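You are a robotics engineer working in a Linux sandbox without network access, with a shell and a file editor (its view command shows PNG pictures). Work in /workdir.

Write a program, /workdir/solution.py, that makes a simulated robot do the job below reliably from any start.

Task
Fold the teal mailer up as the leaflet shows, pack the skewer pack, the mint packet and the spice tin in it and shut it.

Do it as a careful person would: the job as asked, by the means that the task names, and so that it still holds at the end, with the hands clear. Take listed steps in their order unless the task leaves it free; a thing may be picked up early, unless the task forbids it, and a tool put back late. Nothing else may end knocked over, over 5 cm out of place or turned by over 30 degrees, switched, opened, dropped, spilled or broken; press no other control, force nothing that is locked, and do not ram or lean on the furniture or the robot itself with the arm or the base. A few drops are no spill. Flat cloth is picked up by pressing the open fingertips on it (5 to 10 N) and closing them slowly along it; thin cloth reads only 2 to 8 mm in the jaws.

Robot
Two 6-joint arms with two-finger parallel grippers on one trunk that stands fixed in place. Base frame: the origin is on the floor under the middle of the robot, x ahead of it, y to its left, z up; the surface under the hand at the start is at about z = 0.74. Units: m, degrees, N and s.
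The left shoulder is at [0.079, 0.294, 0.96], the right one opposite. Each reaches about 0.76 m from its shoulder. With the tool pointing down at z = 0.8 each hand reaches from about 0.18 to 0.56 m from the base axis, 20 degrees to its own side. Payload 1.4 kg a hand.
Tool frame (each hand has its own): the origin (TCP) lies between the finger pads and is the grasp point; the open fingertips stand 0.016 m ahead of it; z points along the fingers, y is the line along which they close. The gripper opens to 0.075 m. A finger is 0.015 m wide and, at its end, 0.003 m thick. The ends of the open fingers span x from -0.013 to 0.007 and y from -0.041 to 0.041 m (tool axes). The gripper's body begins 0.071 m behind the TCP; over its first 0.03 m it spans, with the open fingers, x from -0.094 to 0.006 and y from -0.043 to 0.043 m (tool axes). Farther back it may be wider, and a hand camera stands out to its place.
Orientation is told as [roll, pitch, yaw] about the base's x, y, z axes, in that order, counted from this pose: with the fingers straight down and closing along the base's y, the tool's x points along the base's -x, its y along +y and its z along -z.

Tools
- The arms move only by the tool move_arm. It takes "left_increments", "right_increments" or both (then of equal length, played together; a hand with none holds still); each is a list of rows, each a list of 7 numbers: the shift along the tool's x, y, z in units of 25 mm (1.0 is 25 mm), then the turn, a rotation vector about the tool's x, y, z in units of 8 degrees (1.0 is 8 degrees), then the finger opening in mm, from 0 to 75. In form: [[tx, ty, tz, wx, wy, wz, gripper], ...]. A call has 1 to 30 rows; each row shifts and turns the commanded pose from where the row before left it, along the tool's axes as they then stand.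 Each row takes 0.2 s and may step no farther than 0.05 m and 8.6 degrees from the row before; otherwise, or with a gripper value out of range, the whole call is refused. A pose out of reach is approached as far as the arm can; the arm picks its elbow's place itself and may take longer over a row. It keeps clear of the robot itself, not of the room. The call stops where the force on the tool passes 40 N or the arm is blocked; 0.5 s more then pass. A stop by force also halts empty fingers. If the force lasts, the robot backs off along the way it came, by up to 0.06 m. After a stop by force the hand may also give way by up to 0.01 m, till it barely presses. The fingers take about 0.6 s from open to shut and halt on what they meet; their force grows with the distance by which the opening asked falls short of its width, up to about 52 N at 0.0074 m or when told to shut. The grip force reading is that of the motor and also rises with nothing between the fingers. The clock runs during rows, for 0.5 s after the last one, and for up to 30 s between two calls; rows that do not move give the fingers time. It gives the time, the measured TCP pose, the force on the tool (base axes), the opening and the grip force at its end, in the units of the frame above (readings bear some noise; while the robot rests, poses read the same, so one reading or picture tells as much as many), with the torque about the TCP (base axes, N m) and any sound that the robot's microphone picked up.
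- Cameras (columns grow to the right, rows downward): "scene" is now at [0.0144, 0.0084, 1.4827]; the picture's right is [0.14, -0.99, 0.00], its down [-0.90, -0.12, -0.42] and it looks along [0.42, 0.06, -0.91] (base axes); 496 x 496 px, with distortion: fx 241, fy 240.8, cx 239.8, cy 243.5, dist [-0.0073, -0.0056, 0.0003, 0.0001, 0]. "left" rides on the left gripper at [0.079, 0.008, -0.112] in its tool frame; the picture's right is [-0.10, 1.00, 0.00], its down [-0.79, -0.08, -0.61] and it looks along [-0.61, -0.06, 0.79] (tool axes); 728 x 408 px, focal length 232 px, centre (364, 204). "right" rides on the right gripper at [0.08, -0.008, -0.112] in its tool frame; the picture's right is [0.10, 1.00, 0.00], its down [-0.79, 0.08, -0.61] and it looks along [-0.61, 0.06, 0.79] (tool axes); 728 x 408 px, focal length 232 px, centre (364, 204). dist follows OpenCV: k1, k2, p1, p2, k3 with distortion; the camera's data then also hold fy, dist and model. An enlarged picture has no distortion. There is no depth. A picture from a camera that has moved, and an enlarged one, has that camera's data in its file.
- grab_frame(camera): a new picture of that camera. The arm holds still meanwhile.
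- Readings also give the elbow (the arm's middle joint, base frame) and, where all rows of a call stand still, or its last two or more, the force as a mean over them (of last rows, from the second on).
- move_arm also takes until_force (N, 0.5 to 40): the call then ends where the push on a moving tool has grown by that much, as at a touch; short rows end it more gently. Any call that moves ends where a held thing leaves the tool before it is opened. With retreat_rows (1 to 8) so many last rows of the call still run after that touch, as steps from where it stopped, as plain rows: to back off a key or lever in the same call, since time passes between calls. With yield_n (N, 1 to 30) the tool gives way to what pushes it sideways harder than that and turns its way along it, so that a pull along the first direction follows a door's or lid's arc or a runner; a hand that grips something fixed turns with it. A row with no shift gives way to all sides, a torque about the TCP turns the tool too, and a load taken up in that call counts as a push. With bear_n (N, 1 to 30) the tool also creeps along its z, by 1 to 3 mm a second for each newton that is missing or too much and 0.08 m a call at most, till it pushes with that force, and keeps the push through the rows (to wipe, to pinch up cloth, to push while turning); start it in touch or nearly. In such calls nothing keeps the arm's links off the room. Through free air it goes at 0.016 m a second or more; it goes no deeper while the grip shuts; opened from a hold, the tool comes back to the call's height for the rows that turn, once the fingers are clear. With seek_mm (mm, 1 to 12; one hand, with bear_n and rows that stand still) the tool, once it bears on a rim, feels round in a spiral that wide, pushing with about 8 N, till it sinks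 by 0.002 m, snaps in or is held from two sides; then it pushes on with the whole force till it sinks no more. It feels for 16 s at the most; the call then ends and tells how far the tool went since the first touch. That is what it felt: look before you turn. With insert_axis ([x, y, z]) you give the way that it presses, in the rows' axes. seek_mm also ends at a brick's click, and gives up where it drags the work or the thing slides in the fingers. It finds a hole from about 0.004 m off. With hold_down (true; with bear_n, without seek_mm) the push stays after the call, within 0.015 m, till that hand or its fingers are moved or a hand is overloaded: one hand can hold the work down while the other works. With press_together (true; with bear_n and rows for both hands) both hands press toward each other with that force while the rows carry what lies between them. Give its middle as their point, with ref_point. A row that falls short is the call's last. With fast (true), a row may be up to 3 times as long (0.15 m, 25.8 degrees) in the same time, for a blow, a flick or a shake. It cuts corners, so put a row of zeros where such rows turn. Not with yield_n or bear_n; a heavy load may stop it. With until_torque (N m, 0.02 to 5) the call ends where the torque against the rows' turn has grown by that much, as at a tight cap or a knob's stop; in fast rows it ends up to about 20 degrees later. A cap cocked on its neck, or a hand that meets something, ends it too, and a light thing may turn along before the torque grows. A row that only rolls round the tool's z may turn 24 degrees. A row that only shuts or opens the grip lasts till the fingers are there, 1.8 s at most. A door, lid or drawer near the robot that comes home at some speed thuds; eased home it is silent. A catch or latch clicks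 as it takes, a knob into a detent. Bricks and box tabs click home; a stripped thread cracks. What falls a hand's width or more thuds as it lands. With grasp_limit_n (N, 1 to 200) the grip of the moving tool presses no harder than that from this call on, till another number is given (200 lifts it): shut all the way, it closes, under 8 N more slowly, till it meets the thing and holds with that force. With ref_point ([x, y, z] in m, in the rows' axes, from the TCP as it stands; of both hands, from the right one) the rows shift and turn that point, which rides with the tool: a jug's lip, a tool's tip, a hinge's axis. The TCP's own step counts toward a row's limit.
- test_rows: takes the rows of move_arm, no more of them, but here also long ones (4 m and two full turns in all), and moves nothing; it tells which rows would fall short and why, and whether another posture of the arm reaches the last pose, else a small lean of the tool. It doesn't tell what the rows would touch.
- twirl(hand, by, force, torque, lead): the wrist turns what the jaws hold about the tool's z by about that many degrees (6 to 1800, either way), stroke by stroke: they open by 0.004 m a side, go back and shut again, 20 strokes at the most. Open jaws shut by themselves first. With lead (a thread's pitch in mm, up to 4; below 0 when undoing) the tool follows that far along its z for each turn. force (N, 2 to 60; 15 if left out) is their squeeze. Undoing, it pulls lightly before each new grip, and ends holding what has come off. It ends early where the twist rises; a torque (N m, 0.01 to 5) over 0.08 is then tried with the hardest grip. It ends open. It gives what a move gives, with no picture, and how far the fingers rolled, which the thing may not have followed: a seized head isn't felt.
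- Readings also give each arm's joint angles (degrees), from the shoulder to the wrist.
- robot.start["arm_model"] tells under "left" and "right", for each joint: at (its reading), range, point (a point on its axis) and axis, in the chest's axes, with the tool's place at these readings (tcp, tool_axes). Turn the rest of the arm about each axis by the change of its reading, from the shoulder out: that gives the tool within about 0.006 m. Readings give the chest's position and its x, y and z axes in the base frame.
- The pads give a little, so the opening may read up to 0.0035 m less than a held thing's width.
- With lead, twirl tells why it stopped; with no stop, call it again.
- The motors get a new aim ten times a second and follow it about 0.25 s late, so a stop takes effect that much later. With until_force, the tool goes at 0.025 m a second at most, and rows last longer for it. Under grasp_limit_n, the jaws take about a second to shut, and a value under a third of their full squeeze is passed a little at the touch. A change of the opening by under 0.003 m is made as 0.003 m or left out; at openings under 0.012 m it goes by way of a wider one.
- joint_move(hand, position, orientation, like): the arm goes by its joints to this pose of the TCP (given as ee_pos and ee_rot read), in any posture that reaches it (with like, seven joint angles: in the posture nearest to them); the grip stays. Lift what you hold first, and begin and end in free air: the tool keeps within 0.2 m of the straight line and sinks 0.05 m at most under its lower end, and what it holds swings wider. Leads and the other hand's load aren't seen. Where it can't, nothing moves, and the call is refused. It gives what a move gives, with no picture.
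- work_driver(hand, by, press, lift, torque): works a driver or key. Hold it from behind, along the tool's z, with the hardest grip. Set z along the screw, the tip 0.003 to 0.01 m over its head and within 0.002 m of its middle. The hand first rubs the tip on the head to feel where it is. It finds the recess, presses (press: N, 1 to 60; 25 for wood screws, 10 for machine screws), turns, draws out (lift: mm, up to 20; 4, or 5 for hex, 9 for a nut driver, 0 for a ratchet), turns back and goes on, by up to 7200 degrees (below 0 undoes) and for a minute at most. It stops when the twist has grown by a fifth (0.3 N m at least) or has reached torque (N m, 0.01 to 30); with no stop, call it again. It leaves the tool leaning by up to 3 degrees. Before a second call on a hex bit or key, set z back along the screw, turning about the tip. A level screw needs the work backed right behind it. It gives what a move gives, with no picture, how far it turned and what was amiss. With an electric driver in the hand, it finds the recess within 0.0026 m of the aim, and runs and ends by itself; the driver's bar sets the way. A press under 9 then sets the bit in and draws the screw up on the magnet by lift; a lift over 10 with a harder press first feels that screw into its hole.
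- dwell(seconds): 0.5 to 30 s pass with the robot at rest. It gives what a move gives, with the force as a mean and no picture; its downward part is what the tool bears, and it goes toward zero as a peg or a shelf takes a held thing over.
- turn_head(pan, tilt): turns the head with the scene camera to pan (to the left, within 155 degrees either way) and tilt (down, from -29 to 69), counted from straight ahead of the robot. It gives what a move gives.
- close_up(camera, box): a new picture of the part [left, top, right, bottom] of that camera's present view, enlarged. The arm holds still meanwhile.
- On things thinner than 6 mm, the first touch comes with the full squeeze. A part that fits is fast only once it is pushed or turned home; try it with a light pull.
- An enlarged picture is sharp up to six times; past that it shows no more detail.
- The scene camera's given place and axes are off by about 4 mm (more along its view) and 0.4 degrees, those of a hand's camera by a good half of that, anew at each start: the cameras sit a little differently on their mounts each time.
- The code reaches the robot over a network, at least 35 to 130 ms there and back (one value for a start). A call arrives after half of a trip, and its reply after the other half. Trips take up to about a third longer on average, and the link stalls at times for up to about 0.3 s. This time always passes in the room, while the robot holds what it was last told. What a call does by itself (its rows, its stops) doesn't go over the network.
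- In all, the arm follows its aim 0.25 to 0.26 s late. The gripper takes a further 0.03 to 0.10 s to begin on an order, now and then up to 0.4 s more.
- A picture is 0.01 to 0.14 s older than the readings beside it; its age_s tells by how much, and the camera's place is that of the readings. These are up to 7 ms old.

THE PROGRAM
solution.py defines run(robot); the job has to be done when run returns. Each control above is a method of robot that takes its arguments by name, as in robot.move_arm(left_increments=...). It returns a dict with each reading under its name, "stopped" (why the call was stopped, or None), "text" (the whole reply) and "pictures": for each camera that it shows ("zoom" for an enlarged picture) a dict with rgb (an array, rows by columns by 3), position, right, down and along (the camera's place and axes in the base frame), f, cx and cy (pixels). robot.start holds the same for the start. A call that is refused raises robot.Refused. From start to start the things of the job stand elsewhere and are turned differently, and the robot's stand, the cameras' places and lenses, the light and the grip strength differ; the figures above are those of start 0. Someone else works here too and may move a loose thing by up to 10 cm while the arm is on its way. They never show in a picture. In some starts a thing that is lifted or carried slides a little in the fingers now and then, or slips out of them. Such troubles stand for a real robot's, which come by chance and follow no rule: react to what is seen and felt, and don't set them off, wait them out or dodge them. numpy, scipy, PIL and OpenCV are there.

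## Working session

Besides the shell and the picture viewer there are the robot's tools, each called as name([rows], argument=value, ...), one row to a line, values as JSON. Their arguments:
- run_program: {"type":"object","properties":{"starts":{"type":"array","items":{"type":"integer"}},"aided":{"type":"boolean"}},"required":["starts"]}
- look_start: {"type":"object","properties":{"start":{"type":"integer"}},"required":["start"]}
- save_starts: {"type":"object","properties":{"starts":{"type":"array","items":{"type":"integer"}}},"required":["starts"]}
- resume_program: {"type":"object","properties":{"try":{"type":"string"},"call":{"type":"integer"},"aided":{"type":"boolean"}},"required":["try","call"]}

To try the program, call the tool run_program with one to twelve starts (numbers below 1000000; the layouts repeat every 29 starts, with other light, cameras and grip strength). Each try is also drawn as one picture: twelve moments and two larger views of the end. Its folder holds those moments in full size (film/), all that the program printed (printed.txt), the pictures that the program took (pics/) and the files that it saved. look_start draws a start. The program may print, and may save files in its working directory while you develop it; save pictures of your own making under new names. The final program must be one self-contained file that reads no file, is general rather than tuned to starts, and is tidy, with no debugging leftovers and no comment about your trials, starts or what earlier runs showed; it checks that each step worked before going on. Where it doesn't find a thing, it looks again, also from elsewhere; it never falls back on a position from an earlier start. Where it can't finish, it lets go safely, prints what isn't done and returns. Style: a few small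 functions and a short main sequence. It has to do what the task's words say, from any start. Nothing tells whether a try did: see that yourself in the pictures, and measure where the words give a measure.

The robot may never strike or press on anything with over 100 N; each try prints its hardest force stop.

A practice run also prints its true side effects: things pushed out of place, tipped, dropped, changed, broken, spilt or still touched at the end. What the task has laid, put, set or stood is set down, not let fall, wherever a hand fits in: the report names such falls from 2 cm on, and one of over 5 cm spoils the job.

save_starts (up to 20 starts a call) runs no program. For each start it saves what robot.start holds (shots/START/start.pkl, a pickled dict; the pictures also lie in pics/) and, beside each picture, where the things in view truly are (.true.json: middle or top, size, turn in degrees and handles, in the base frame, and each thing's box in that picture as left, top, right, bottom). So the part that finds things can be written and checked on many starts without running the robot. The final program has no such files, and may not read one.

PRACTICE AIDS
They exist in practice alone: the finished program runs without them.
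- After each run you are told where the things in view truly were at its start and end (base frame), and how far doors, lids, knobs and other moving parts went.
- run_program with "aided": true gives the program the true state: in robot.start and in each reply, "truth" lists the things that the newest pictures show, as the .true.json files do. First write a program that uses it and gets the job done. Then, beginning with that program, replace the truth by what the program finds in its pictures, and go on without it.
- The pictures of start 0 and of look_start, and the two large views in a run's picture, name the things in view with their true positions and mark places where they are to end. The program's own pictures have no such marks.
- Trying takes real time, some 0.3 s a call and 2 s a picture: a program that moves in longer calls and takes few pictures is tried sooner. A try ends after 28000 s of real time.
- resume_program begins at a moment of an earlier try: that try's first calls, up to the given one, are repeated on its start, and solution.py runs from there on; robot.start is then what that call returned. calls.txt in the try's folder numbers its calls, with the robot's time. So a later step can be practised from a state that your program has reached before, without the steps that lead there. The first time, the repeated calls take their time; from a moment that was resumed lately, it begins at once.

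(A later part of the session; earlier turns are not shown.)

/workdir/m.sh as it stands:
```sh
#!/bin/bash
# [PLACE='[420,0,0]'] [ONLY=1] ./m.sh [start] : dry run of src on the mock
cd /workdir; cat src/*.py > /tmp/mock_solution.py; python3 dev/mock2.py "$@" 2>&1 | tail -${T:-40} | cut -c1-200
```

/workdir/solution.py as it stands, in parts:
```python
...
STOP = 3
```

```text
truly, at the start (base frame, m): teal mailer middle [0.276, 0.117, 0.741], turned -91.0 degrees; skewer pack middle [0.376, -0.327, 0.748], turned -115.0 degrees; teal mailer inside top [0.28, 0.117, 0.743], turned -91.0 degrees; mint packet middle [0.438, 0.386, 0.748], turned 128.0 degrees; spice tin middle [0.227, 0.463, 0.748], turned 122.0 degrees; teal mailer right outer wall middle [0.274, -0.022, 0.741], turned to 0.0 degrees (shut 90.0, open 0.0); teal mailer left inner wall middle [0.28, 0.333, 0.741], turned to 0.0 degrees (shut 90.0, open 0.0); teal mailer right wall top middle [0.273, -0.061, 0.741], turned to 0.0 degrees (shut 90.0, open 0.0); teal mailer left wall top middle [0.279, 0.295, 0.741], turned to 0.0 degrees (shut 90.0, open 0.0); teal mailer right front ear middle [0.178, -0.009, 0.741], turned to -0.0 degrees (shut 90.0, open 0.0); teal mailer right back ear middle [0.37, -0.012, 0.741], turned to 0.0 degrees (shut 90.0, open 0.0); teal mailer left back ear middle [0.374, 0.243, 0.741], turned to 0.0 degrees (shut 90.0, open 0.0); teal mailer left outer wall middle [0.278, 0.256, 0.741], turned to 0.0 degrees (shut 90.0, open 0.0); teal mailer right inner wall middle [0.273, -0.099, 0.741], turned to 0.0 degrees (shut 90.0, open 0.0); teal mailer front wall middle [0.179, 0.119, 0.741], turned to 0.0 degrees (shut 90.0, open 0.0); teal mailer back wall middle [0.373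, 0.115, 0.741], turned to -0.0 degrees (shut 90.0, open 0.0)
truly, at the end (base frame, m): teal mailer middle [0.406, 0.069, 0.742], turned -86.0 degrees; skewer pack middle [0.389, -0.426, 0.748], turned -116.0 degrees; teal mailer inside top [0.41, 0.07, 0.743], turned -86.0 degrees; mint packet middle [0.474, 0.439, 0.748], turned 128.0 degrees; spice tin middle [0.304, 0.512, 0.748], turned 121.0 degrees; teal mailer left inner wall middle [0.391, 0.285, 0.742], turned to -0.0 degrees (shut 90.0, open 0.0); teal mailer left front ear middle [0.302, 0.19, 0.742], turned to 0.0 degrees (shut 90.0, open 0.0); teal mailer left wall top middle [0.394, 0.247, 0.742], turned to 0.3 degrees (shut 90.0, open 0.0)
truly, parts that move: teal mailer right outer wall turns from 90 (shut) to 0 (open) degrees: 0 at the start, 0 to 0 on the way, 0 at the end; teal mailer left inner wall turns from 90 (shut) to 0 (open) degrees: 0 at the start, 0 to 0 on the way, -0 at the end; teal mailer right wall top turns from 90 (shut) to 0 (open) degrees: 0 at the start, -0.1 to 0 on the way, -0.1 at the end; teal mailer left wall top turns from 90 (shut) to 0 (open) degrees: 0 at the start, 0 to 0.3 on the way, 0.3 at the end; teal mailer right front ear turns from 90 (shut) to 0 (open) degrees: -0 at the start, -0 to -0 on the way, 0 at the end; teal mailer right back ear turns from 90 (shut) to 0 (open) degrees: 0 at the start, 0 to 0 on the way, 0 at the end; teal mailer left back ear turns from 90 (shut) to 0 (open) degrees: 0 at the start, 0 to 0.1 on the way, 0.1 at the end; teal mailer left outer wall turns from 90 (shut) to 0 (open) degrees: 0 at the start, 0 to 0 on the way, -0 at the end
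Not done: fold the front wall, fold the back wall, centre the mailer, fold the left ears, fold the right ears, square the walls up, lock the left wall, lock the right wall, pack the skewer pack, pack the mint packet, pack the spice tin, fold the tuck flap, fold the left wing, fold the right wing, shut the lid

start 216: the program ran to its end; ended at 210 s after 162 calls; force stops 0; side effects: none; picture: runs/115_start216/film.png
truly, at the start (base frame, m): teal mailer middle [0.302, -0.024, 0.741], turned -89.0 degrees; skewer pack middle [0.345, -0.396, 0.748], turned -73.0 degrees; teal mailer inside top [0.306, -0.024, 0.743], turned -89.0 degrees; mint packet middle [0.34, 0.386, 0.748], turned -125.0 degrees; spice tin middle [0.46, 0.239, 0.748], turned 15.0 degrees; teal mailer left inner wall middle [0.298, 0.192, 0.741], turned to 0.0 degrees (shut 90.0, open 0.0); teal mailer left wall top middle [0.299, 0.154, 0.741], turned to 0.0 degrees (shut 90.0, open 0.0); teal mailer left back ear middle [0.395, 0.105, 0.741], turned to 0.0 degrees (shut 90.0, open 0.0); teal mailer front wall middle [0.205, -0.026, 0.741], turned to 0.0 degrees (shut 90.0, open 0.0); teal mailer left outer wall middle [0.3, 0.115, 0.741], turned to 0.0 degrees (shut 90.0, open 0.0); teal mailer right front ear middle [0.209, -0.153, 0.741], turned to -0.0 degrees (shut 90.0, open 0.0); teal mailer right outer wall middle [0.305, -0.163, 0.741], turned to 0.0 degrees (shut 90.0, open 0.0); teal mailer right wall top middle [0.305, -0.202, 0.741], turned to 0.0 degrees (shut 90.0, open 0.0); teal mailer left lid wing middle [0.493, 0.098, 0.741], turned to 0.0 degrees (shut 90.0, open 0.0); teal mailer back wall middle [0.399, -0.022, 0.741], turned to -0.0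 degrees (shut 90.0, open 0.0); teal mailer right back ear middle [0.4, -0.15, 0.741], turned to 0.0 degrees (shut 90.0, open 0.0)
truly, at the end (base frame, m): teal mailer middle [0.42, -0.002, 0.742], turned -91.0 degrees; skewer pack middle [0.354, -0.43, 0.748], turned -73.0 degrees; teal mailer inside top [0.424, -0.002, 0.743], turned -91.0 degrees; mint packet middle [0.341, 0.398, 0.748], turned -125.0 degrees; spice tin middle [0.476, 0.388, 0.748], turned 16.0 degrees
truly, parts that move: teal mailer left inner wall turns from 90 (shut) to 0 (open) degrees: 0 at the start, 0 to 0 on the way, -0 at the end; teal mailer left wall top turns from 90 (shut) to 0 (open) degrees: 0 at the start, 0 to 0.4 on the way, 0.4 at the end; teal mailer left back ear turns from 90 (shut) to 0 (open) degrees: 0 at the start, 0 to 0 on the way, 0 at the end; teal mailer front wall turns from 90 (shut) to 0 (open) degrees: 0 at the start, 0 to 0.1 on the way, 0.1 at the end; teal mailer left outer wall turns from 90 (shut) to 0 (open) degrees: 0 at the start, 0 to 0 on the way, -0 at the end; teal mailer right front ear turns from 90 (shut) to 0 (open) degrees: -0 at the start, -0 to -0 on the way, 0 at the end; teal mailer right outer wall turns from 90 (shut) to 0 (open) degrees: 0 at the start, 0 to 0 on the way, 0 at the end; teal mailer right wall top turns from 90 (shut) to 0 (open) degrees: 0 at the start, -0.1 to 0 on the way, -0.1 at the end
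Not done: fold the front wall, fold the back wall, centre the mailer, fold the left ears, fold the right ears, square the walls up, lock the left wall, lock the right wall, pack the skewer pack, pack the mint packet, pack the spice tin, fold the tuck flap, fold the left wing, fold the right wing, shut the lid

start 220: the program ran to its end; ended at 201 s after 149 calls; force stops 0; side effects: none; picture: runs/115_start220/film.png
truly, at the start (base frame, m): teal mailer middle [0.267, -0.015, 0.741], turned -76.0 degrees; skewer pack middle [0.233, -0.336, 0.748], turned 104.0 degrees; teal mailer inside top [0.271, -0.014, 0.743], turned -76.0 degrees; mint packet middle [0.413, 0.429, 0.748], turned -60.0 degrees; spice tin middle [0.525, 0.231, 0.748], turned 63.0 degrees; teal mailer right outer wall middle [0.301, -0.15, 0.741], turned to 0.0 degrees (shut 90.0, open 0.0); teal mailer right wall top middle [0.31, -0.188, 0.741], turned to 0.0 degrees (shut 90.0, open 0.0); teal mailer right back ear middle [0.391, -0.116, 0.741], turned to 0.0 degrees (shut 90.0, open 0.0); teal mailer right inner wall middle [0.319, -0.225, 0.741], turned to 0.0 degrees (shut 90.0, open 0.0); teal mailer right front ear middle [0.205, -0.162, 0.741], turned to -0.0 degrees (shut 90.0, open 0.0); teal mailer back wall middle [0.361, 0.008, 0.741], turned to -0.0 degrees (shut 90.0, open 0.0); teal mailer left back ear middle [0.329, 0.132, 0.741], turned to 0.0 degrees (shut 90.0, open 0.0); teal mailer left inner wall middle [0.215, 0.195, 0.741], turned to 0.0 degrees (shut 90.0, open 0.0); teal mailer front wall middle [0.173, -0.038, 0.741], turned to 0.0 degrees (shut 90.0, open 0.0); teal mailer left wall top middle [0.224, 0.158, 0.741], turned to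 0.0 degrees (shut 90.0, open 0.0); teal mailer left lid wing middle [0.426, 0.147, 0.741], turned to 0.0 degrees (shut 90.0, open 0.0)
truly, at the end (base frame, m): teal mailer middle [0.426, 0.005, 0.742], turned -89.0 degrees; skewer pack middle [0.341, -0.441, 0.748], turned 105.0 degrees; teal mailer inside top [0.43, 0.005, 0.743], turned -89.0 degrees; mint packet middle [0.413, 0.429, 0.748], turned -60.0 degrees; spice tin middle [0.539, 0.401, 0.748], turned 66.0 degrees
truly, parts that move: teal mailer right outer wall turns from 90 (shut) to 0 (open) degrees: 0 at the start, 0 to 0 on the way, 0 at the end; teal mailer right wall top turns from 90 (shut) to 0 (open) degrees: 0 at the start, -0.1 to 0 on the way, -0.1 at the end; teal mailer right back ear turns from 90 (shut) to 0 (open) degrees: 0 at the start, 0 to 0 on the way, 0 at the end; teal mailer right inner wall turns from 90 (shut) to 0 (open) degrees: 0 at the start, 0 to 0.1 on the way, 0.1 at the end; teal mailer right front ear turns from 90 (shut) to 0 (open) degrees: -0 at the start, -0 to -0 on the way, -0 at the end; teal mailer back wall turns from 90 (shut) to 0 (open) degrees: -0 at the start, -0 to -0 on the way, -0 at the end; teal mailer left back ear turns from 90 (shut) to 0 (open) degrees: 0 at the start, 0 to 0.1 on the way, 0 at the end; teal mailer left inner wall turns from 90 (shut) to 0 (open) degrees: 0 at the start, 0 to 0 on the way, -0 at the end
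Not done: fold the front wall, fold the back wall, centre the mailer, fold the left ears, fold the right ears, square the walls up, lock the left wall, lock the right wall, pack the skewer pack, pack the mint packet, pack the spice tin, fold the tuck flap, fold the left wing, fold the right wing, shut the lid

start 224: the program ran to its end; ended at 164 s after 122 calls; force stops 0; side effects: none; picture: runs/115_start224/film.png
truly, at the start (base frame, m): teal mailer middle [0.33, 0.063, 0.741], turned -91.0 degrees; skewer pack middle [0.376, -0.293, 0.748], turned -160.0 degrees; teal mailer inside top [0.334, 0.063, 0.743], turned -91.0 degrees; mint packet middle [0.625, 0.344, 0.748], turned -75.0 degrees; spice tin middle [0.347, 0.504, 0.748], turned 112.0 degrees; teal mailer right front ear middle [0.231, -0.062, 0.741], turned to -0.0 degrees (shut 90.0, open 0.0); teal mailer left inner wall middle [0.335, 0.279, 0.741], turned to 0.0 degrees (shut 90.0, open 0.0); teal mailer right outer wall middle [0.327, -0.076, 0.741], turned to 0.0 degrees (shut 90.0, open 0.0); teal mailer front wall middle [0.233, 0.065, 0.741], turned to 0.0 degrees (shut 90.0, open 0.0); teal mailer left wall top middle [0.334, 0.241, 0.741], turned to 0.0 degrees (shut 90.0, open 0.0); teal mailer right wall top middle [0.326, -0.115, 0.741], turned to 0.0 degrees (shut 90.0, open 0.0); teal mailer left outer wall middle [0.333, 0.202, 0.741], turned to 0.0 degrees (shut 90.0, open 0.0); teal mailer right inner wall middle [0.325, -0.153, 0.741], turned to 0.0 degrees (shut 90.0, open 0.0); teal mailer right back ear middle [0.423, -0.067, 0.741], turned to 0.0 degrees (shut 90.0, open 0.0); teal mailer left front ear middle [0.237, 0.193, 0.741], turned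 to -0.0 degrees (shut 90.0, open 0.0); teal mailer back wall middle [0.427, 0.061, 0.741], turned to -0.0 degrees (shut 90.0, open 0.0)
truly, at the end (base frame, m): teal mailer middle [0.422, 0.004, 0.742], turned -91.0 degrees; skewer pack middle [0.379, -0.403, 0.748], turned -160.0 degrees; teal mailer inside top [0.426, 0.004, 0.743], turned -91.0 degrees; mint packet middle [0.477, 0.405, 0.748], turned -74.0 degrees; spice tin middle [0.347, 0.504, 0.748], turned 112.0 degrees
truly, parts that move: teal mailer right front ear turns from 90 (shut) to 0 (open) degrees: -0 at the start, -0 to -0 on the way, 0 at the end; teal mailer left inner wall turns from 90 (shut) to 0 (open) degrees: 0 at the start, 0 to 0 on the way, -0 at the end; teal mailer right outer wall turns from 90 (shut) to 0 (open) degrees: 0 at the start, 0 to 0 on the way, -0 at the end; teal mailer front wall turns from 90 (shut) to 0 (open) degrees: 0 at the start, 0 to 0 on the way, 0 at the end; teal mailer left wall top turns from 90 (shut) to 0 (open) degrees: 0 at the start, 0 to 0.4 on the way, 0.3 at the end; teal mailer right wall top turns from 90 (shut) to 0 (open) degrees: 0 at the start, -0.1 to 0 on the way, -0 at the end; teal mailer left outer wall turns from 90 (shut) to 0 (open) degrees: 0 at the start, 0 to 0 on the way, 0 at the end; teal mailer right inner wall turns from 90 (shut) to 0 (open) degrees: 0 at the start, 0 to 0.1 on the way, 0 at the end
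Not done: fold the front wall, fold the back wall, centre the mailer, fold the left ears, fold the right ears, square the walls up, lock the left wall, lock the right wall, pack the skewer pack, pack the mint packet, pack the spice tin, fold the tuck flap, fold the left wing, fold the right wing, shut the lid

start 226: the program ran to its end; ended at 256 s after 191 calls; force stops 0; side effects: none; picture: runs/115_start226/film.png
truly, at the start (base frame, m): teal mailer middle [0.488, 0.293, 0.741], turned 179.0 degrees; skewer pack middle [0.474, -0.168, 0.748], turned 47.0 degrees; teal mailer inside top [0.488, 0.289, 0.743], turned 179.0 degrees; mint packet middle [0.507, 0.525, 0.748], turned 98.0 degrees; spice tin middle [0.307, 0.529, 0.748], turned -102.0 degrees; teal mailer right lid wing middle [0.366, 0.102, 0.741], turned to 0.0 degrees (shut 90.0, open 0.0); teal mailer right wall top middle [0.31, 0.296, 0.741], turned to 0.0 degrees (shut 90.0, open 0.0); teal mailer right inner wall middle [0.272, 0.297, 0.741], turned to 0.0 degrees (shut 90.0, open 0.0); teal mailer right outer wall middle [0.349, 0.295, 0.741], turned to -0.0 degrees (shut 90.0, open 0.0); teal mailer right back ear middle [0.358, 0.199, 0.741], turned to 0.0 degrees (shut 90.0, open 0.0); teal mailer right front ear middle [0.362, 0.391, 0.741], turned to -0.0 degrees (shut 90.0, open 0.0); teal mailer tuck flap middle [0.483, 0.009, 0.741], turned to -0.0 degrees (shut 90.0, open 0.0); teal mailer lid middle [0.484, 0.1, 0.741], turned to -0.0 degrees (shut 90.0, open 0.0); teal mailer front wall middle [0.49, 0.389, 0.741], turned to 0.0 degrees (shut 90.0, open 0.0); teal mailer back wall middle [0.486, 0.196, 0.741], turned to -0.0 degrees (shut 90.0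, open 0.0); teal mailer left lid wing middle [0.603, 0.098, 0.741], turned to 0.0 degrees (shut 90.0, open 0.0)
truly, at the end (base frame, m): teal mailer middle [0.396, 0.106, 0.742], turned -85.0 degrees; skewer pack middle [0.486, -0.386, 0.748], turned 45.0 degrees; teal mailer inside top [0.4, 0.107, 0.743], turned -85.0 degrees; mint packet middle [0.415, 0.537, 0.748], turned 98.0 degrees; spice tin middle [0.307, 0.529, 0.748], turned -102.0 degrees; teal mailer left inner wall middle [0.378, 0.322, 0.742], turned to 0.2 degrees (shut 90.0, open 0.0); teal mailer left front ear middle [0.29, 0.226, 0.742], turned to 0.0 degrees (shut 90.0, open 0.0); teal mailer left wall top middle [0.381, 0.284, 0.742], turned to 0.3 degrees (shut 90.0, open 0.0); teal mailer left outer wall middle [0.384, 0.245, 0.742], turned to 0.0 degrees (shut 90.0, open 0.0)
truly, parts that move: teal mailer right lid wing turns from 90 (shut) to 0 (open) degrees: 0 at the start, 0 to 0.1 on the way, 0.1 at the end; teal mailer right wall top turns from 90 (shut) to 0 (open) degrees: 0 at the start, -0.1 to 0 on the way, -0.1 at the end; teal mailer right inner wall turns from 90 (shut) to 0 (open) degrees: 0 at the start, 0 to 0.1 on the way, 0.1 at the end; teal mailer right outer wall turns from 90 (shut) to 0 (open) degrees: -0 at the start, -0 to -0 on the way, 0 at the end; teal mailer right back ear turns from 90 (shut) to 0 (open) degrees: 0 at the start, -0.1 to 0.1 on the way, -0 at the end; teal mailer right front ear turns from 90 (shut) to 0 (open) degrees: -0 at the start, -0 to 0.1 on the way, 0.1 at the end; teal mailer tuck flap turns from 90 (shut) to 0 (open) degrees: -0 at the start, -0 to 0.1 on the way, 0.1 at the end; teal mailer lid turns from 90 (shut) to 0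 (open) degrees: -0 at the start, -0 to -0 on the way, 0 at the end
Not done: fold the front wall, fold the back wall, centre the mailer, fold the left ears, fold the right ears, square the walls up, lock the left wall, lock the right wall, pack the skewer pack, pack the mint packet, pack the spice tin, fold the tuck flap, fold the left wing, fold the right wing, shut the lid
```

```bash
cd /workdir; for d in runs/115*; do echo $d $(grep -c "slide:.*<shove" $d/log.txt) $(grep -c "TROUBLE\|STOP\|relax" $d/log.txt); done; grep -h "TROUBLE\|STOP\|relax" runs/115*/log.txt | cut -c1-220 | head; echo; grep -h "slide:99[0-9]<shove" runs/115_start{194,209,221,225}/log.txt | cut -c1-150 | head -40
```

```text
runs/115_start194 12 0
runs/115_start209 17 0
runs/115_start211 13 0
runs/115_start215 6 0
runs/115_start216 6 0
runs/115_start219 12 0
runs/115_start220 6 0
runs/115_start221 15 0
runs/115_start224 3 0
runs/115_start225 14 0
runs/115_start226 11 0
runs/115_start228 13 0

  181 slide:993<shove:1098 L p167,-24,2 e158,106,0 w0 F-8,0,7 q18,23,139,2,90,-77 sent21,57,80,30,87,-73 R p-103,105,2 e-73,-64,0 w0 F9,3,5 q41,40,108
  187 slide:993<shove:1098 L p98,-84,2 e89,46,0 w0 F-10,3,8 q17,36,113,15,88,-77 sent21,57,80,30,87,-73 R p-75,154,3 e-45,-14,1 w0 F8,2,5 q46,33,120,1
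  194 slide:993<shove:1098 L p10,-128,1 e1,2,-1 w0 F-11,8,9 R p-35,165,3 e-5,-4,1 w0 F-1,-10,10 | x=436 y=18 yaw=59
  259 slide:993<shove:1098 L p83,141,2 e-54,72,0 w0 F-9,0,10 q32,30,123,23,89,-76 sent24,45,99,28,87,-85 R p-145,-30,2 e3,-67,0 w0 F9,1,7 q34,36,112,2
  266 slide:993<shove:1098 L p134,69,1 e-3,0,-1 w0 F-10,3,9 R p-147,32,2 e1,-5,0 w0 F4,-3,6 | x=436 y=-3 yaw=10
  267 slide:993<shove:1098 L p137,63,1 e0,-6,-1 w0 F-12,3,10 R p-145,37,2 e2,-1,0 w0 F0,-6,7 | yaw=8
  304 slide:993<shove:1098 L p-28,156,2 e2,-3,0 w0 F-2,-3,6 R p-80,-218,2 e-4,-1,0 w0 F8,-1,7 | x=428 yaw=3
  150 slide:993<shove:1098 L p143,-124,2 e163,13,0 w0 F-7,1,11 q44,26,130,9,94,-70 sent31,52,88,26,88,-84 R p-10,135,1 e-161,19,-1 w0 F8,2,7 q23,38,11
  157 slide:993<shove:1098 L p75,-148,1 e94,-11,-1 w0 F-11,3,11 q35,34,117,14,92,-79 sent31,52,88,26,88,-84 R p69,154,1 e-82,38,-1 w0 F8,0,6 q29,27,13
  164 slide:993<shove:1098 L p-8,-139,2 e12,-2,0 w0 F-11,6,10 R p144,121,2 e-7,5,0 w0 F-1,-7,7 | x=419 y=-86 yaw=99
  165 slide:993<shove:1098 L p-17,-136,2 e3,1,0 w0 F-11,6,11 R p149,117,2 e-2,1,0 w0 F2,-9,12 | yaw=96
  207 slide:993<shove:1098 L p158,13,2 e17,154,0 w0 F-8,1,10 q44,32,122,4,96,-72 sent31,56,83,23,88,-85 R p-129,-62,0 e-95,-161,-2 w0 F9,4,7 q17,42,10
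  214 slide:993<shove:1098 L p166,-54,1 e25,87,-1 w0 F-10,3,10 q36,39,110,9,92,-79 sent31,56,83,23,88,-85 R p-117,22,0 e-84,-77,-2 w0 F5,1,6 q21,30,12
  220 slide:993<shove:1098 L p153,-118,2 e12,23,0 w0 F-10,5,10 q32,48,91,19,91,-83 sent31,56,83,23,88,-85 R p-58,84,1 e-24,-15,-1 w0 F7,-2,5 q36,24,13
  223 slide:993<shove:1098 L p145,-137,2 e4,4,0 w0 F-12,6,10 R p-30,95,2 e4,-4,0 w0 F-1,-9,10 | x=426 y=-34 yaw=26
  263 slide:993<shove:1098 L p48,202,1 e-4,2,-1 w0 F-9,-1,10 R p-114,-140,2 e2,1,0 w0 F9,-1,8 | x=417 y=-5 yaw=4
  293 slide:993<shove:1098 L p-25,156,1 e-3,0,-1 w0 F-10,-1,10 R p-49,-223,1 e1,0,-1 w0 F8,-2,7 | y=-3 yaw=1
  181 slide:993<shove:1098 L p-15,-190,-1 e-157,-27,-3 w0 F8,2,6 q5,30,122,21,89,-79 sent36,21,142,12,87,-48 R p216,97,4 e114,-106,2 w0 F-8,1,12 q46,3
  188 slide:993<shove:1098 L p83,-189,1 e-59,-26,-1 w0 F6,2,6 q20,19,141,12,91,-65 sent36,21,142,12,87,-48 R p150,175,3 e48,-28,1 w0 F-11,-2,10 q33,43
  192 slide:993<shove:1098 L p142,-163,0 e1,0,-2 w0 F-1,7,10 R p103,205,3 e1,2,1 w0 F-12,-4,11 | x=448 y=153 yaw=-79
  231 slide:993<shove:1098 L p-96,21,-1 e-116,153,-3 w0 F10,0,4 q14,34,117,16,89,-81 sent48,30,128,12,89,-47 R p164,-85,6 e-107,-86,4 w0 F3,9,8 q40,46
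  238 slide:993<shove:1098 L p-45,-68,0 e-65,64,-2 w0 F7,0,6 q30,26,131,9,92,-66 sent48,30,128,12,89,-47 R p235,-43,5 e-37,-44,3 w0 F-9,0,10 q29,49,87
  243 slide:993<shove:1098 L p21,-132,1 e1,0,-1 w0 F0,7,11 R p270,-3,4 e-2,-4,2 w0 F-15,-2,11 | x=413 y=30 yaw=-18
  280 slide:993<shove:1098 L p-65,101,1 e0,-1,-1 w0 F9,0,5 R p53,-256,3 e2,4,1 w0 F-9,3,11 | y=2 yaw=-3
  308 slide:993<shove:1098 L p-38,146,1 e0,2,-1 w0 F4,1,5 R p-22,-234,3 e-5,2,1 w0 F-11,1,11 | x=415 y=0
  165 slide:993<shove:1098 L p184,-107,2 e186,6,0 w0 F-10,-2,11 q10,27,133,5,92,-76 sent16,61,74,32,88,-71 R p32,156,4 e-107,-2,2 w0 F8,4,5 q42,44,102
  171 slide:993<shove:1098 L p95,-134,2 e96,-21,0 w0 F-10,3,12 q9,40,108,16,91,-77 sent16,61,74,32,88,-71 R p89,170,4 e-49,12,2 w0 F9,3,5 q49,38,112,1
  178 slide:993<shove:1098 L p-4,-119,2 e-3,-6,0 w0 F-12,7,10 R p135,156,5 e-3,-2,3 w0 F-2,-10,11 | x=489 y=2 yaw=85
  220 slide:993<shove:1098 L p170,33,5 e58,90,3 w0 F-10,1,8 q17,41,102,19,89,-3 sent22,67,57,39,89,3 R p-135,14,1 e-29,-144,-1 w0 F9,2,6 q28,39,110,13
  226 slide:993<shove:1098 L p147,-24,5 e35,32,3 w0 F-11,6,8 q18,53,79,30,89,-2 sent22,67,57,39,89,3 R p-131,104,2 e-26,-54,0 w0 F7,0,7 q38,29,129,4,9
  231 slide:993<shove:1098 L p112,-61,5 e0,-4,3 w0 F-13,8,7 R p-104,155,3 e1,-3,1 w0 F6,-2,5 | x=433 y=-31 yaw=34
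  271 slide:993<shove:1098 L p122,218,2 e-16,1,0 w0 F-9,-1,8 R p-107,-88,3 e16,-23,1 w0 F9,1,7 q22,40,104,32,90,2 sent26,38,112,32,88,6 | x=409 y=-14 
  273 slide:993<shove:1098 L p146,206,2 e7,-11,0 w0 F-10,0,9 R p-119,-68,3 e4,-3,1 w0 F10,0,7 | x=405 y=-8 yaw=4
  303 slide:993<shove:1098 L p-26,155,2 e0,-2,0 w0 F-9,-1,9 R p-53,-223,2 e2,-1,0 w0 F9,-1,7 | x=403 y=-5 yaw=1
```

```bash
cd /workdir; cat src/7_fold.py
```

```text
# ---------------------------------------------------------------- folding
# The card springs back by about a third, so each crease is bent well past its angle and held for a while.

PRY_AT = -70


def pin(job, arm, point, lean, back=70, over=35):
    """Pin the card to the table with the shut fingertips."""
    pose = job.box.hand((*point, 5), lean)
    arm.go(shifted(drawn_back(pose, back), over * UP), width=0)
    arm.press(pose, 16)


def look_again(job, loose=()):
    """See that the mailer has stayed where it was while a hand came to pin it."""
    before = job.box.place
    expect(np.linalg.norm(job.look(loose).place - before) < 20, 'the mailer has moved')
    return job.box


def over_wall(job, arm):
    arm.go(job.box.hand((-10, 110 * arm.side, 135), sided(arm.side, -60, 30, 33)), width=0)


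def unpin(job, arm):
    arm.ease()
    arm.go(shifted(drawn_back(arm.goal, 70), 35 * UP))
    over_wall(job, arm)


def pry_front_edge(job, keys):
    """Press a fingertip against the front edge and raise it for a while. Keys: the front half's angle, the hand's tilt,
    how far up the finger the edge lies, and the inward and upward force."""
    (left, right), box, pad = job.arms, job.box, finger(30)

    def outside(u, height):
        return box.hand((u, PRY_AT, height), (0, 8, -90), pad)

    def edge(angle, tilt, deep, inward, up):
        point = (61.5 - 193 * cos(angle), PRY_AT, floor + 193 * sin(angle))
        push = [inward * cos(angle) + up * sin(angle), inward / 8, up * cos(angle) - inward * sin(angle)]
        return box.hand(point, (0, tilt, -90), pad - deep * UP), 60, box.way(push)

    right.go(outside(-148, 60), width=60)
    right.press(outside(-142, 2), 4.5)
    floor, down = max(box.local(carry(right.pose, pad))[2], -4), left.push
    right.go(edge(0, 8, 0, 0, 0)[0], push=box.way([3, 0, -4]), step=3)
    left.play(left.stay(0.9 * down - box.way([2.5, 0, 0])))
    right.play(right.stay(edge(0, 8, 0, 9, -3)[2]))
    right.follow([(0, 8, 0, 9, -1), (1.5, 8, 0, 9, 1.5), *keys], edge, [1, 2, 2, 9, 1.2], burst=15)
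    job.wait(5)
    left.play(left.stay(down))
    right.follow([(*keys[-1][:3], 3, 0), (12, 12, keys[-1][2], 0, 0)], edge, [4, 4, 2, 9, 1.2])
    right.go(shifted(right.goal, box.way([-22, 0, 0])), shifted(right.goal, box.way([-22, -10, 20])), step=25)


def raise_front_edge(job):
    """Pry the front half up while the back wall is held down: first by friction alone, which leaves a gap under the
    edge, then further with the finger in that gap."""
    pry_front_edge(job, [(4, 5, 0, 9, 2.5), (15, -3, 0, 9, 4.5), (27, -12, 0, 9, 5.5)])
    pry_front_edge(job, [(4, 11, 0, 9, 2), (15, 22, 1, 8, 3), (30, 30, 4, 7, 3), (44, 30, 8, 6, 3)])
    expect(job.guess({'base': 5, 'back': 5}, [(10, 10)]).angles['base'] > 6, 'the front edge has not risen')


def fold_front_wall(job):
    """Raise the front edge, pinch the front wall and bend it over."""
    left, right = job.arms
    get_ready(job, flat=True)
    job.box = job.box.bent({'base': max(job.box.angles['base'], job.box.angles['back'])})
    pin(job, left, (108, 0), (-80, 44, -40))
    if look_again(job).point((-131.5, 0, 0), 'front')[2] < TABLE + 22:
        raise_front_edge(job)
    box, v = job.box, np.interp(job.box.place[1], [40, 115], [-50, -80])  # where the right hand reaches it

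    def grip(angle, down):
        return box.bent({'base': 0, 'back': 0, 'front': angle}).pinching('front', (-107, v), 47), 0, -down * UP

    pinch, (u, _, height) = grip(62, 0)[0], box.local(box.point((-131.5, 0, 0), 'front'))
    low = np.clip(height - 26, 9, 45)

    def under(ahead, height):
        return tool(box.point((u + ahead, v, height)), pinch[:3, 2], pinch[:3, 0], finger(-37.5 * np.sign(pinch[2, 1])))

    right.go(under(-12, low + 60), width=75)
    right.reach(under(-6, low + 11), step=15)
    right.go(under(0, low), under(16, low), step=4)
    route = right.route(pinch, step=5, turn=6)
    widths = np.linspace(75, 0, len(route) + 1)[1:]
    right.play([(joints, width, push) for (joints, _, push), width in zip(route, widths)])
    right.pinch('front wall', -3 * UP)
    left.ease()
    left.go(shifted(left.goal, box.way([0, 30, 60])), shifted(left.goal, box.way([-30, 200, 120])))
    right.follow([(62, 3), (100, 6), (155, 6)], grip, 5, burst=6)
    job.wait(9)
    right.follow([(155, 6), (100, 4)], grip, 6)
    right.let_go()
    right.lift(70)


def check_front_wall(job):
    box = job.guess({'front': 22, 'base': 4, 'back': 4}, [(80, 12, 12), (35, 12, 12), (0, 12, 12), (0, 0, 0)])
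    expect(box.angles['front'] > 72, 'the front wall does not stand')


def fold_back_wall(job):
    """Swing the lid over by its left wing, the back wall with it."""
    (left, right), wing = job.arms, ('wing', 1)
    get_ready(job, flat=True)
    left.go(job.box.hand((170, 230, 160), (-62, 60, -80)), width=40)
    job.box = job.box.bent({'base': 0})
    pin(job, right, (8, -18), (63, 22, -30), 0, 145)
    box = look_again(job)
    start, kink = box.angles['back'], box.angles['lid']

    def grip(back, lid, bend, heading, ahead=0, up=0):
        pose = box.bent({'back': back, 'lid': lid, wing: bend}).pinching(wing, (192, 120), heading)
        return pose, 0, box.way([ahead, 0, up])

    def under(ahead, v, up):
        axes = grip(start, 0, 30, -72)[0][:3, :3]
        point = box.point((61.5 + 130 * cos(start) + ahead, v, max(9, 130 * sin(start) - 16) + up))
        return tool(point, axes[:, 2], axes[:, 0], finger(-20 * np.sign(axes[2, 1])))

    rising = [(13, 2, 30, -73, 0, 2), (35, 3, 27, -82, -1, 2), (60, 3, 26, -92, -1.5, 2), (80, 0, 18, -102, -2, 0)]
    backs, _, *columns = np.transpose(rising)
    first = (start + 2, kink + 2, *(np.interp(start + kink + 2, backs, column) for column in columns))
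    upright, over = (86, 0, 16, -102, -2, -15), (158, -14, 0, -100, 0, -10)
    if start < 22:
        left.reach(under(-10, 172, 20), step=20)
        left.go(under(-9, 165, 0), step=4)
        left.go(under(2, 122, 0), step=8)
    else:
        astride = grip(start, kink, box.angles[wing], first[3])[0]
        left.reach(drawn_back(astride, 70), drawn_back(astride, 10), step=15, width=65)
    left.go(grip(*first)[0], width=14, step=5)
    left.pinch('wing')
    left.follow([first, *(key for key in rising if key[0] > start + 10), upright], grip, [4, 4, 4, 4, 2, 3], burst=15)
    right.lift()
    right.go(box.hand((-20, -230, 150), (63, 35, -30)), box.hand((90, -220, 110), (80, 55, -30)))
    left.follow([upright, (110, 0, 12, -104, 0, -13), (135, -8, 4, -104, 0, -11), over], grip, 4, burst=4)
    left.insist(6, gain=0.4, rows=4)
    left.follow([over, (120, -8, 8, -102, -1, -5), (98, -5, 16, -100, 0, -3)], grip, 6)
    left.let_go()


def check_back_wall(job):
    loose = {'back': 10, 'base': 3, 'lid': 4, ('wing', 1): 8, **both('back ear', 5)}
    short = [(back, 0, lid, 12, 0, 0) for back, lid in ((60, 0), (38, 0), (14, 0), (62, 15), (50, 30), (45, 55))]
    states = [(84, 0, 0, 12, -10, -10), *short, (12, 12, 0, 0, 0, 0)]
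    expect(job.guess(loose, states).angles['back'] > 72, 'the back wall does not stand')


def push_flap(job, arm, name, v, keys):
    """Fold an ear or a wing in by a push on its outer face. Keys: its angle, the fingertip's u, the lean, the force."""
    box = job.box

    def aim(angle, u, heading, tilt, roll, force, gap, out=0):
        lean = sided(arm.side, heading, tilt, roll)
        pose = box.bent({name: angle}).behind(name, (u, arm.side * (v + out)), lean, gap)
        return pose, 0, force * box.bent({name: angle - 12}).way(UP, name)

    square = next(key for key in keys if key[0] == 90)
    forth = [(*keys[0][:5], 0, 24), *((*key, 0) for key in keys)]
    back = [forth[-1], (*keys[-2][:5], 0, 0), (*square[:5], 0, 0), (75, *square[1:5], 0, 20)]
    arm.go(shifted(aim(*forth[0], 45)[0], 25 * UP), width=0)
    arm.reach(aim(*forth[0])[0])
    arm.follow(forth, aim, [8, 5, 6, 6, 6, 2, 8], burst=6)
    arm.insist()
    job.wait(6)
    arm.follow(back, aim, [12, 8, 8, 8, 8, 2, 10])
    arm.go(shifted(arm.goal, box.way([0, 60 * arm.side, 20])), step=25)
    job.box = box.bent({name: 90})


# An ear is pushed low at first and upward, or its wall tips in and jams it on the base.
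EARS = {'back ear': [(-10, 80, -72, 52, -90, 1), (45, 91, -65, 52, -100, 1), (90, 93, -58, 52, -108, 1),
                     (130, 93, -46, 47, -120, 1), (163, 93, -40, 48, -120, 0)],
        'front ear': [(0, -75, -84, 52, -80, 1), (50, -91, -70, 55, -90, 1), (90, -93, -70, 55, -98, 1),
                      (130, -93, -78, 57, -100, 1), (163, -93, -85, 62, -90, 0)]}


def push_ears(job, arm, enough):
    """Push the ears in that need it; with each try nearer to the crease, lest the finger slip off their ends."""
    for ear, keys in EARS.items():
        if job.box.angles[ear, arm.side] < enough:
            push_flap(job, arm, (ear, arm.side), 145 - 4 * job.tries, keys)


def fold_ears(job, side):
    """Push both ears of one side in, while the other hand pins the base."""
    arm, holder = job.hands(side)
    get_ready(job)
    over_wall(job, holder)
    pin(job, holder, (12, -13 * side), sided(side, 60, 27, -33))
    job.box = look_again(job).bent({'front': 76, 'back': 74})
    push_ears(job, arm, 80)
    unpin(job, holder)
    job.stand_by()


def check_ears(job, side):
    box = job.look({'front': 12, 'back': 12, **{(ear, side): 50 for ear in EARS}})
    expect(min(box.angles[ear, side] for ear in EARS) > 78, 'an ear has not stayed in')


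def draw_walls_upright(job):
    """Press on each right ear and draw it inward, which pulls its wall along. A click ends this early."""
    arm, box, clicks = job.right, job.box, job.clicks
    arm.go(box.hand((-30, -150, 110), (72, 57, 0)), width=0)
    for wall, end, turned_in in (('front', -1, 92), ('back', 1, 104)):
        ear = wall + ' ear', -1

        def aim(wall_angle, ear_angle, force):
            point = box.bent({wall: wall_angle, ear: ear_angle}).point((128.5 * end, -125, CARD / 2), ear)
            pose = box.hand(box.local(point), (62 - 10 * end, 60, -10), [6, 0, -3])
            return pose, 0, box.way([-0.3 * force * end, 0, -force])

        start = box.angles[wall], box.angles[ear]
        arm.go(shifted(aim(*start, 0)[0], 25 * UP), step=25)
        if job.clicks == clicks:
            arm.press(aim(*start, 0)[0], 4, 12)
            arm.follow([(*start, 5), (90, turned_in, 5)], aim, [3, 6, 3])
            arm.lift(30)
    arm.go(box.hand((0, -170, 130), (65, 57, 0)))


def square_up(job):
    get_ready(job)
    draw_walls_upright(job)
    job.stand_by()


def check_square(job):
    box = job.guess({'front': 12, 'back': 12}, [(82, 82)])
    expect(min(box.angles['front'], box.angles['back']) > 77, 'the walls lean out')


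def rolled(side, outer, over):
    """A side flap's angles, with the outer wall at `outer` and the inner wall `over` that."""
    top = min(0.82 * over, 90)
    return {('outer', side): outer, ('top', side): top, ('inner', side): over - top}


def curl(box, side):
    return box.angles['top', side] + box.angles['inner', side]


def raise_side_edge(job, arm, holder):
    """Pry a side flap's end up by its edge, so that it stays a little raised; tells if the finger kept its hold."""
    box, side, down = job.box, arm.side, holder.push
    inward, pad = box.way([0, -side, 0]), finger(20 * side)

    def edge(angle, force, up, out=0):
        point = (0, side * (176 + 73 * cos(angle) + out), floor + 73 * sin(angle))
        along, across = cos(0.85 * angle), sin(0.85 * angle)
        push = (force * along + up * across) * inward + (up * along - force * across) * UP
        return box.astride(side, point, 8 + angle / 8, angle ** 2 / 235, pad), 40, push

    floor = 2
    arm.go(shifted(edge(0, 0, 0, 13)[0], 88 * UP), width=40)
    arm.press(edge(0, 0, 0, 10)[0], 3)
    floor = box.local(carry(arm.pose, pad))[2]
    arm.go(edge(0, 0, 0)[0], push=2 * inward - 4 * UP, step=3)
    job.play({arm: arm.stay(8.5 * inward - 3 * UP), holder: holder.stay(down - 2.5 * inward)})
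    arm.follow([(0, 8.5, -1), (4, 8.5, 1), (30, 8, 1), (68, 6, 1)], edge, [3.5, 9, 9], burst=4)
    job.wait(2)
    held = (carry(arm.pose, pad) - carry(arm.goal, pad)) @ inward < 10
    holder.play(holder.stay(down))
    arm.follow([(68, 3, 0), (35, 0, 0)], edge, 8)
    arm.go(shifted(arm.goal, -40 * inward), step=25)
    return held


# A side flap's two angles, the hand's tilt, the opening and the downward force. The force slides the fingers deep, and
# the outward tilt lets the inner wall rise as its tabs ride over the base.
ROLL = [(0, 25, 50, 0, 0), (20, 38, 57, 10, 0), (45, 42, 60, 50, 0), (70, 45, 60, 75, 0), (90, 55, 58, 75, 0),
        (90, 90, 37, 63, 0), (90, 135, 7, 42, 3), (90, 148, -5, 38, 5), (90, 160, -13, 32, 0), (90, 170, -13, 24, 0),
        (90, 180, -13, 18, 0)]


def roll_side(job, arm):
    """Roll a side flap up and over the ears between the open fingers."""
    box, side = job.box, arm.side

    def aim(outer, over, tilt, width, down):
        point = box.local(box.bent(rolled(side, outer, over)).point((18, 223 * side, 0), ('inner', side)))
        return box.astride(side, point, tilt, 38, finger(-side * width / 2)), width, -down * UP

    if curl(box, side) > 85:  # curled already, so the lower finger has to raise it
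        keys, out = ROLL[4:], box.way([0, 85 * side, -25])
    else:
        keys, out = [key for key in ROLL if key[0] > box.angles['outer', side] - 15], box.way([0, 40 * side, 0])
    start, width, _ = aim(*keys[0])
    start = shifted(start, (8 if keys[0][0] else -4) * UP)
    arm.go(shifted(start, out + 25 * UP), width=width, step=25, turn=6)
    arm.reach(shifted(start, out))
    arm.go(start, step=10)
    for last, key in zip(keys, keys[1:]):
        arm.glide([last, key], aim)
        expect(arm.off(arm.aim) < (15 if key[0] < 90 else 25 + 2 * key[-1]), 'the side flap jams')


def seat(job, arm, tilt, height=16):
    """The pose with the fingers astride a rolled side wall and the palm on its top."""
    return job.box.astride(arm.side, (18, (90.5 - 0.36 * tilt) * arm.side, height), tilt, 38, finger(-9 * arm.side))


def squeeze_side(job, arm):
    """Squeeze a rolled side wall while no load holds its tabs on the base, which brings them over the slots."""
    arm.ease()
    arm.play(arm.route(seat(job, arm, -4, 20), step=4) + [(arm.solve(seat(job, arm, -4, 20), arm.aim), 6, NONE)] * 5)


def press_home(job, arm, tilt, width, force):
    """Bear on a rolled side wall with the palm. Tilted outward, the fingers keep its tabs over the slots."""
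    route = arm.route(seat(job, arm, tilt), step=4, push=-6 * UP)
    rows = [(arm.width, 10), (arm.width, force), *[(width, force)] * 3]
    with suppress(Trouble):  # the sudden give can stop the arm
        arm.play(route + [(route[-1][0], opening, -n * UP) for opening, n in rows])


def pin_base(job, holder):
    over_wall(job, holder)
    pin(job, holder, (7, 34 * holder.side), sided(holder.side, -66, 35, 20))


def lock_side(job, arm, holder):
    """Press a rolled side wall ever harder until both its tabs have clicked home, then level its top."""
    press_home(job, arm, -11, 18, 14)
    for tilt, width, force in ((-11, 15, 18), (-8, 15, 22), (-11, 14, 26), (-5, 14, 26), (-9, 15, 26)):
        if job.clicks < 2:
            squeeze_side(job, arm)
            press_home(job, arm, tilt, width, force)
        if job.clicks < 2 and holder is job.right and tilt == -11:  # leaning walls lift the ears, which prop the top
            if holder.push.any():
                unpin(job, holder)
            draw_walls_upright(job)
    press_home(job, arm, 2, 18, 14)
    if job.clicks < 2 and not holder.push.any():
        pin_base(job, holder)


def fold_side_wall(job, side):
    """Raise a side flap, roll it over the ears and lock its tabs in the base, which the other hand pins."""
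    arm, holder = job.hands(side)
    get_ready(job)
    pin_base(job, holder)
    if look_again(job, {(ear, side): 10 for ear in EARS}).corners(('inner', side))[:, 2].max() < TABLE + 18:
        push_ears(job, arm, 82)
        expect(raise_side_edge(job, arm, holder), 'the finger has slipped off the side flap')
        job.box = job.box.bent(rolled(side, 1, 25))
    roll_side(job, arm)
    job.box = job.box.bent({**rolled(side, 90, 180), ('front ear', side): 90, ('back ear', side): 90})
    lock_side(job, arm, holder)
    arm.ease()
    arm.grip(36)
    arm.go(shifted(arm.goal, 75 * UP), job.waiting_pose(arm), step=25)
    if holder.push.any():
        unpin(job, holder)
    job.stand_by()


def check_side_wall(job, side):
    states = [(90, 180), (50, 113), (50, 60), (50, 25), (25, 25), (1, 25), (0, 0)]
    loose = {**dict.fromkeys(rolled(side, 0, 0), 10), 'front': 4, 'back': 4}
    box = job.look(loose, [rolled(side, *state) for state in states])
    expect(box.angles['outer', side] > 83 and curl(box, side) > 160, 'a side wall does not stand')
    expect(job.clicks >= 2, 'the tabs of a side wall have not clicked home')
    job.clicks = 0
```

```bash
cd /workdir; awk 'length>120{print FILENAME": "FNR}' src/*.py; ./m.sh 20 | grep -v "hit\|arms" ; cat src/*.py > solution.py; python3 -m py_compile solution.py; rm -rf src_116; cp -r src src_116; cp solution.py solution_116.txt; md5sum solution.py; grep -c "open(\|pickle\|truth\|imwrite" solution.py
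```

```text
20 edge 212 at [425.   0.  -0.] skew>[ 370. -430.] mint>[550. 400.] s31/283/526 mint>[505. 370.] s13/382/448
The mailer is folded, packed and shut.
pry_front_edge FOREARM CMD 43  at 1207
fold_front_wall ELBOW 18 right at 1241,1242,1243
fold_front_wall TRUNK CMD 15 right at 1242,1243
fold_front_wall leaned 11 right[ 16.  81.  44.  85.  27. -56.] at 1250,1252
mock ok 943 s
ed46be9e2a34f3d9bea567fee308a357  solution.py
0
```

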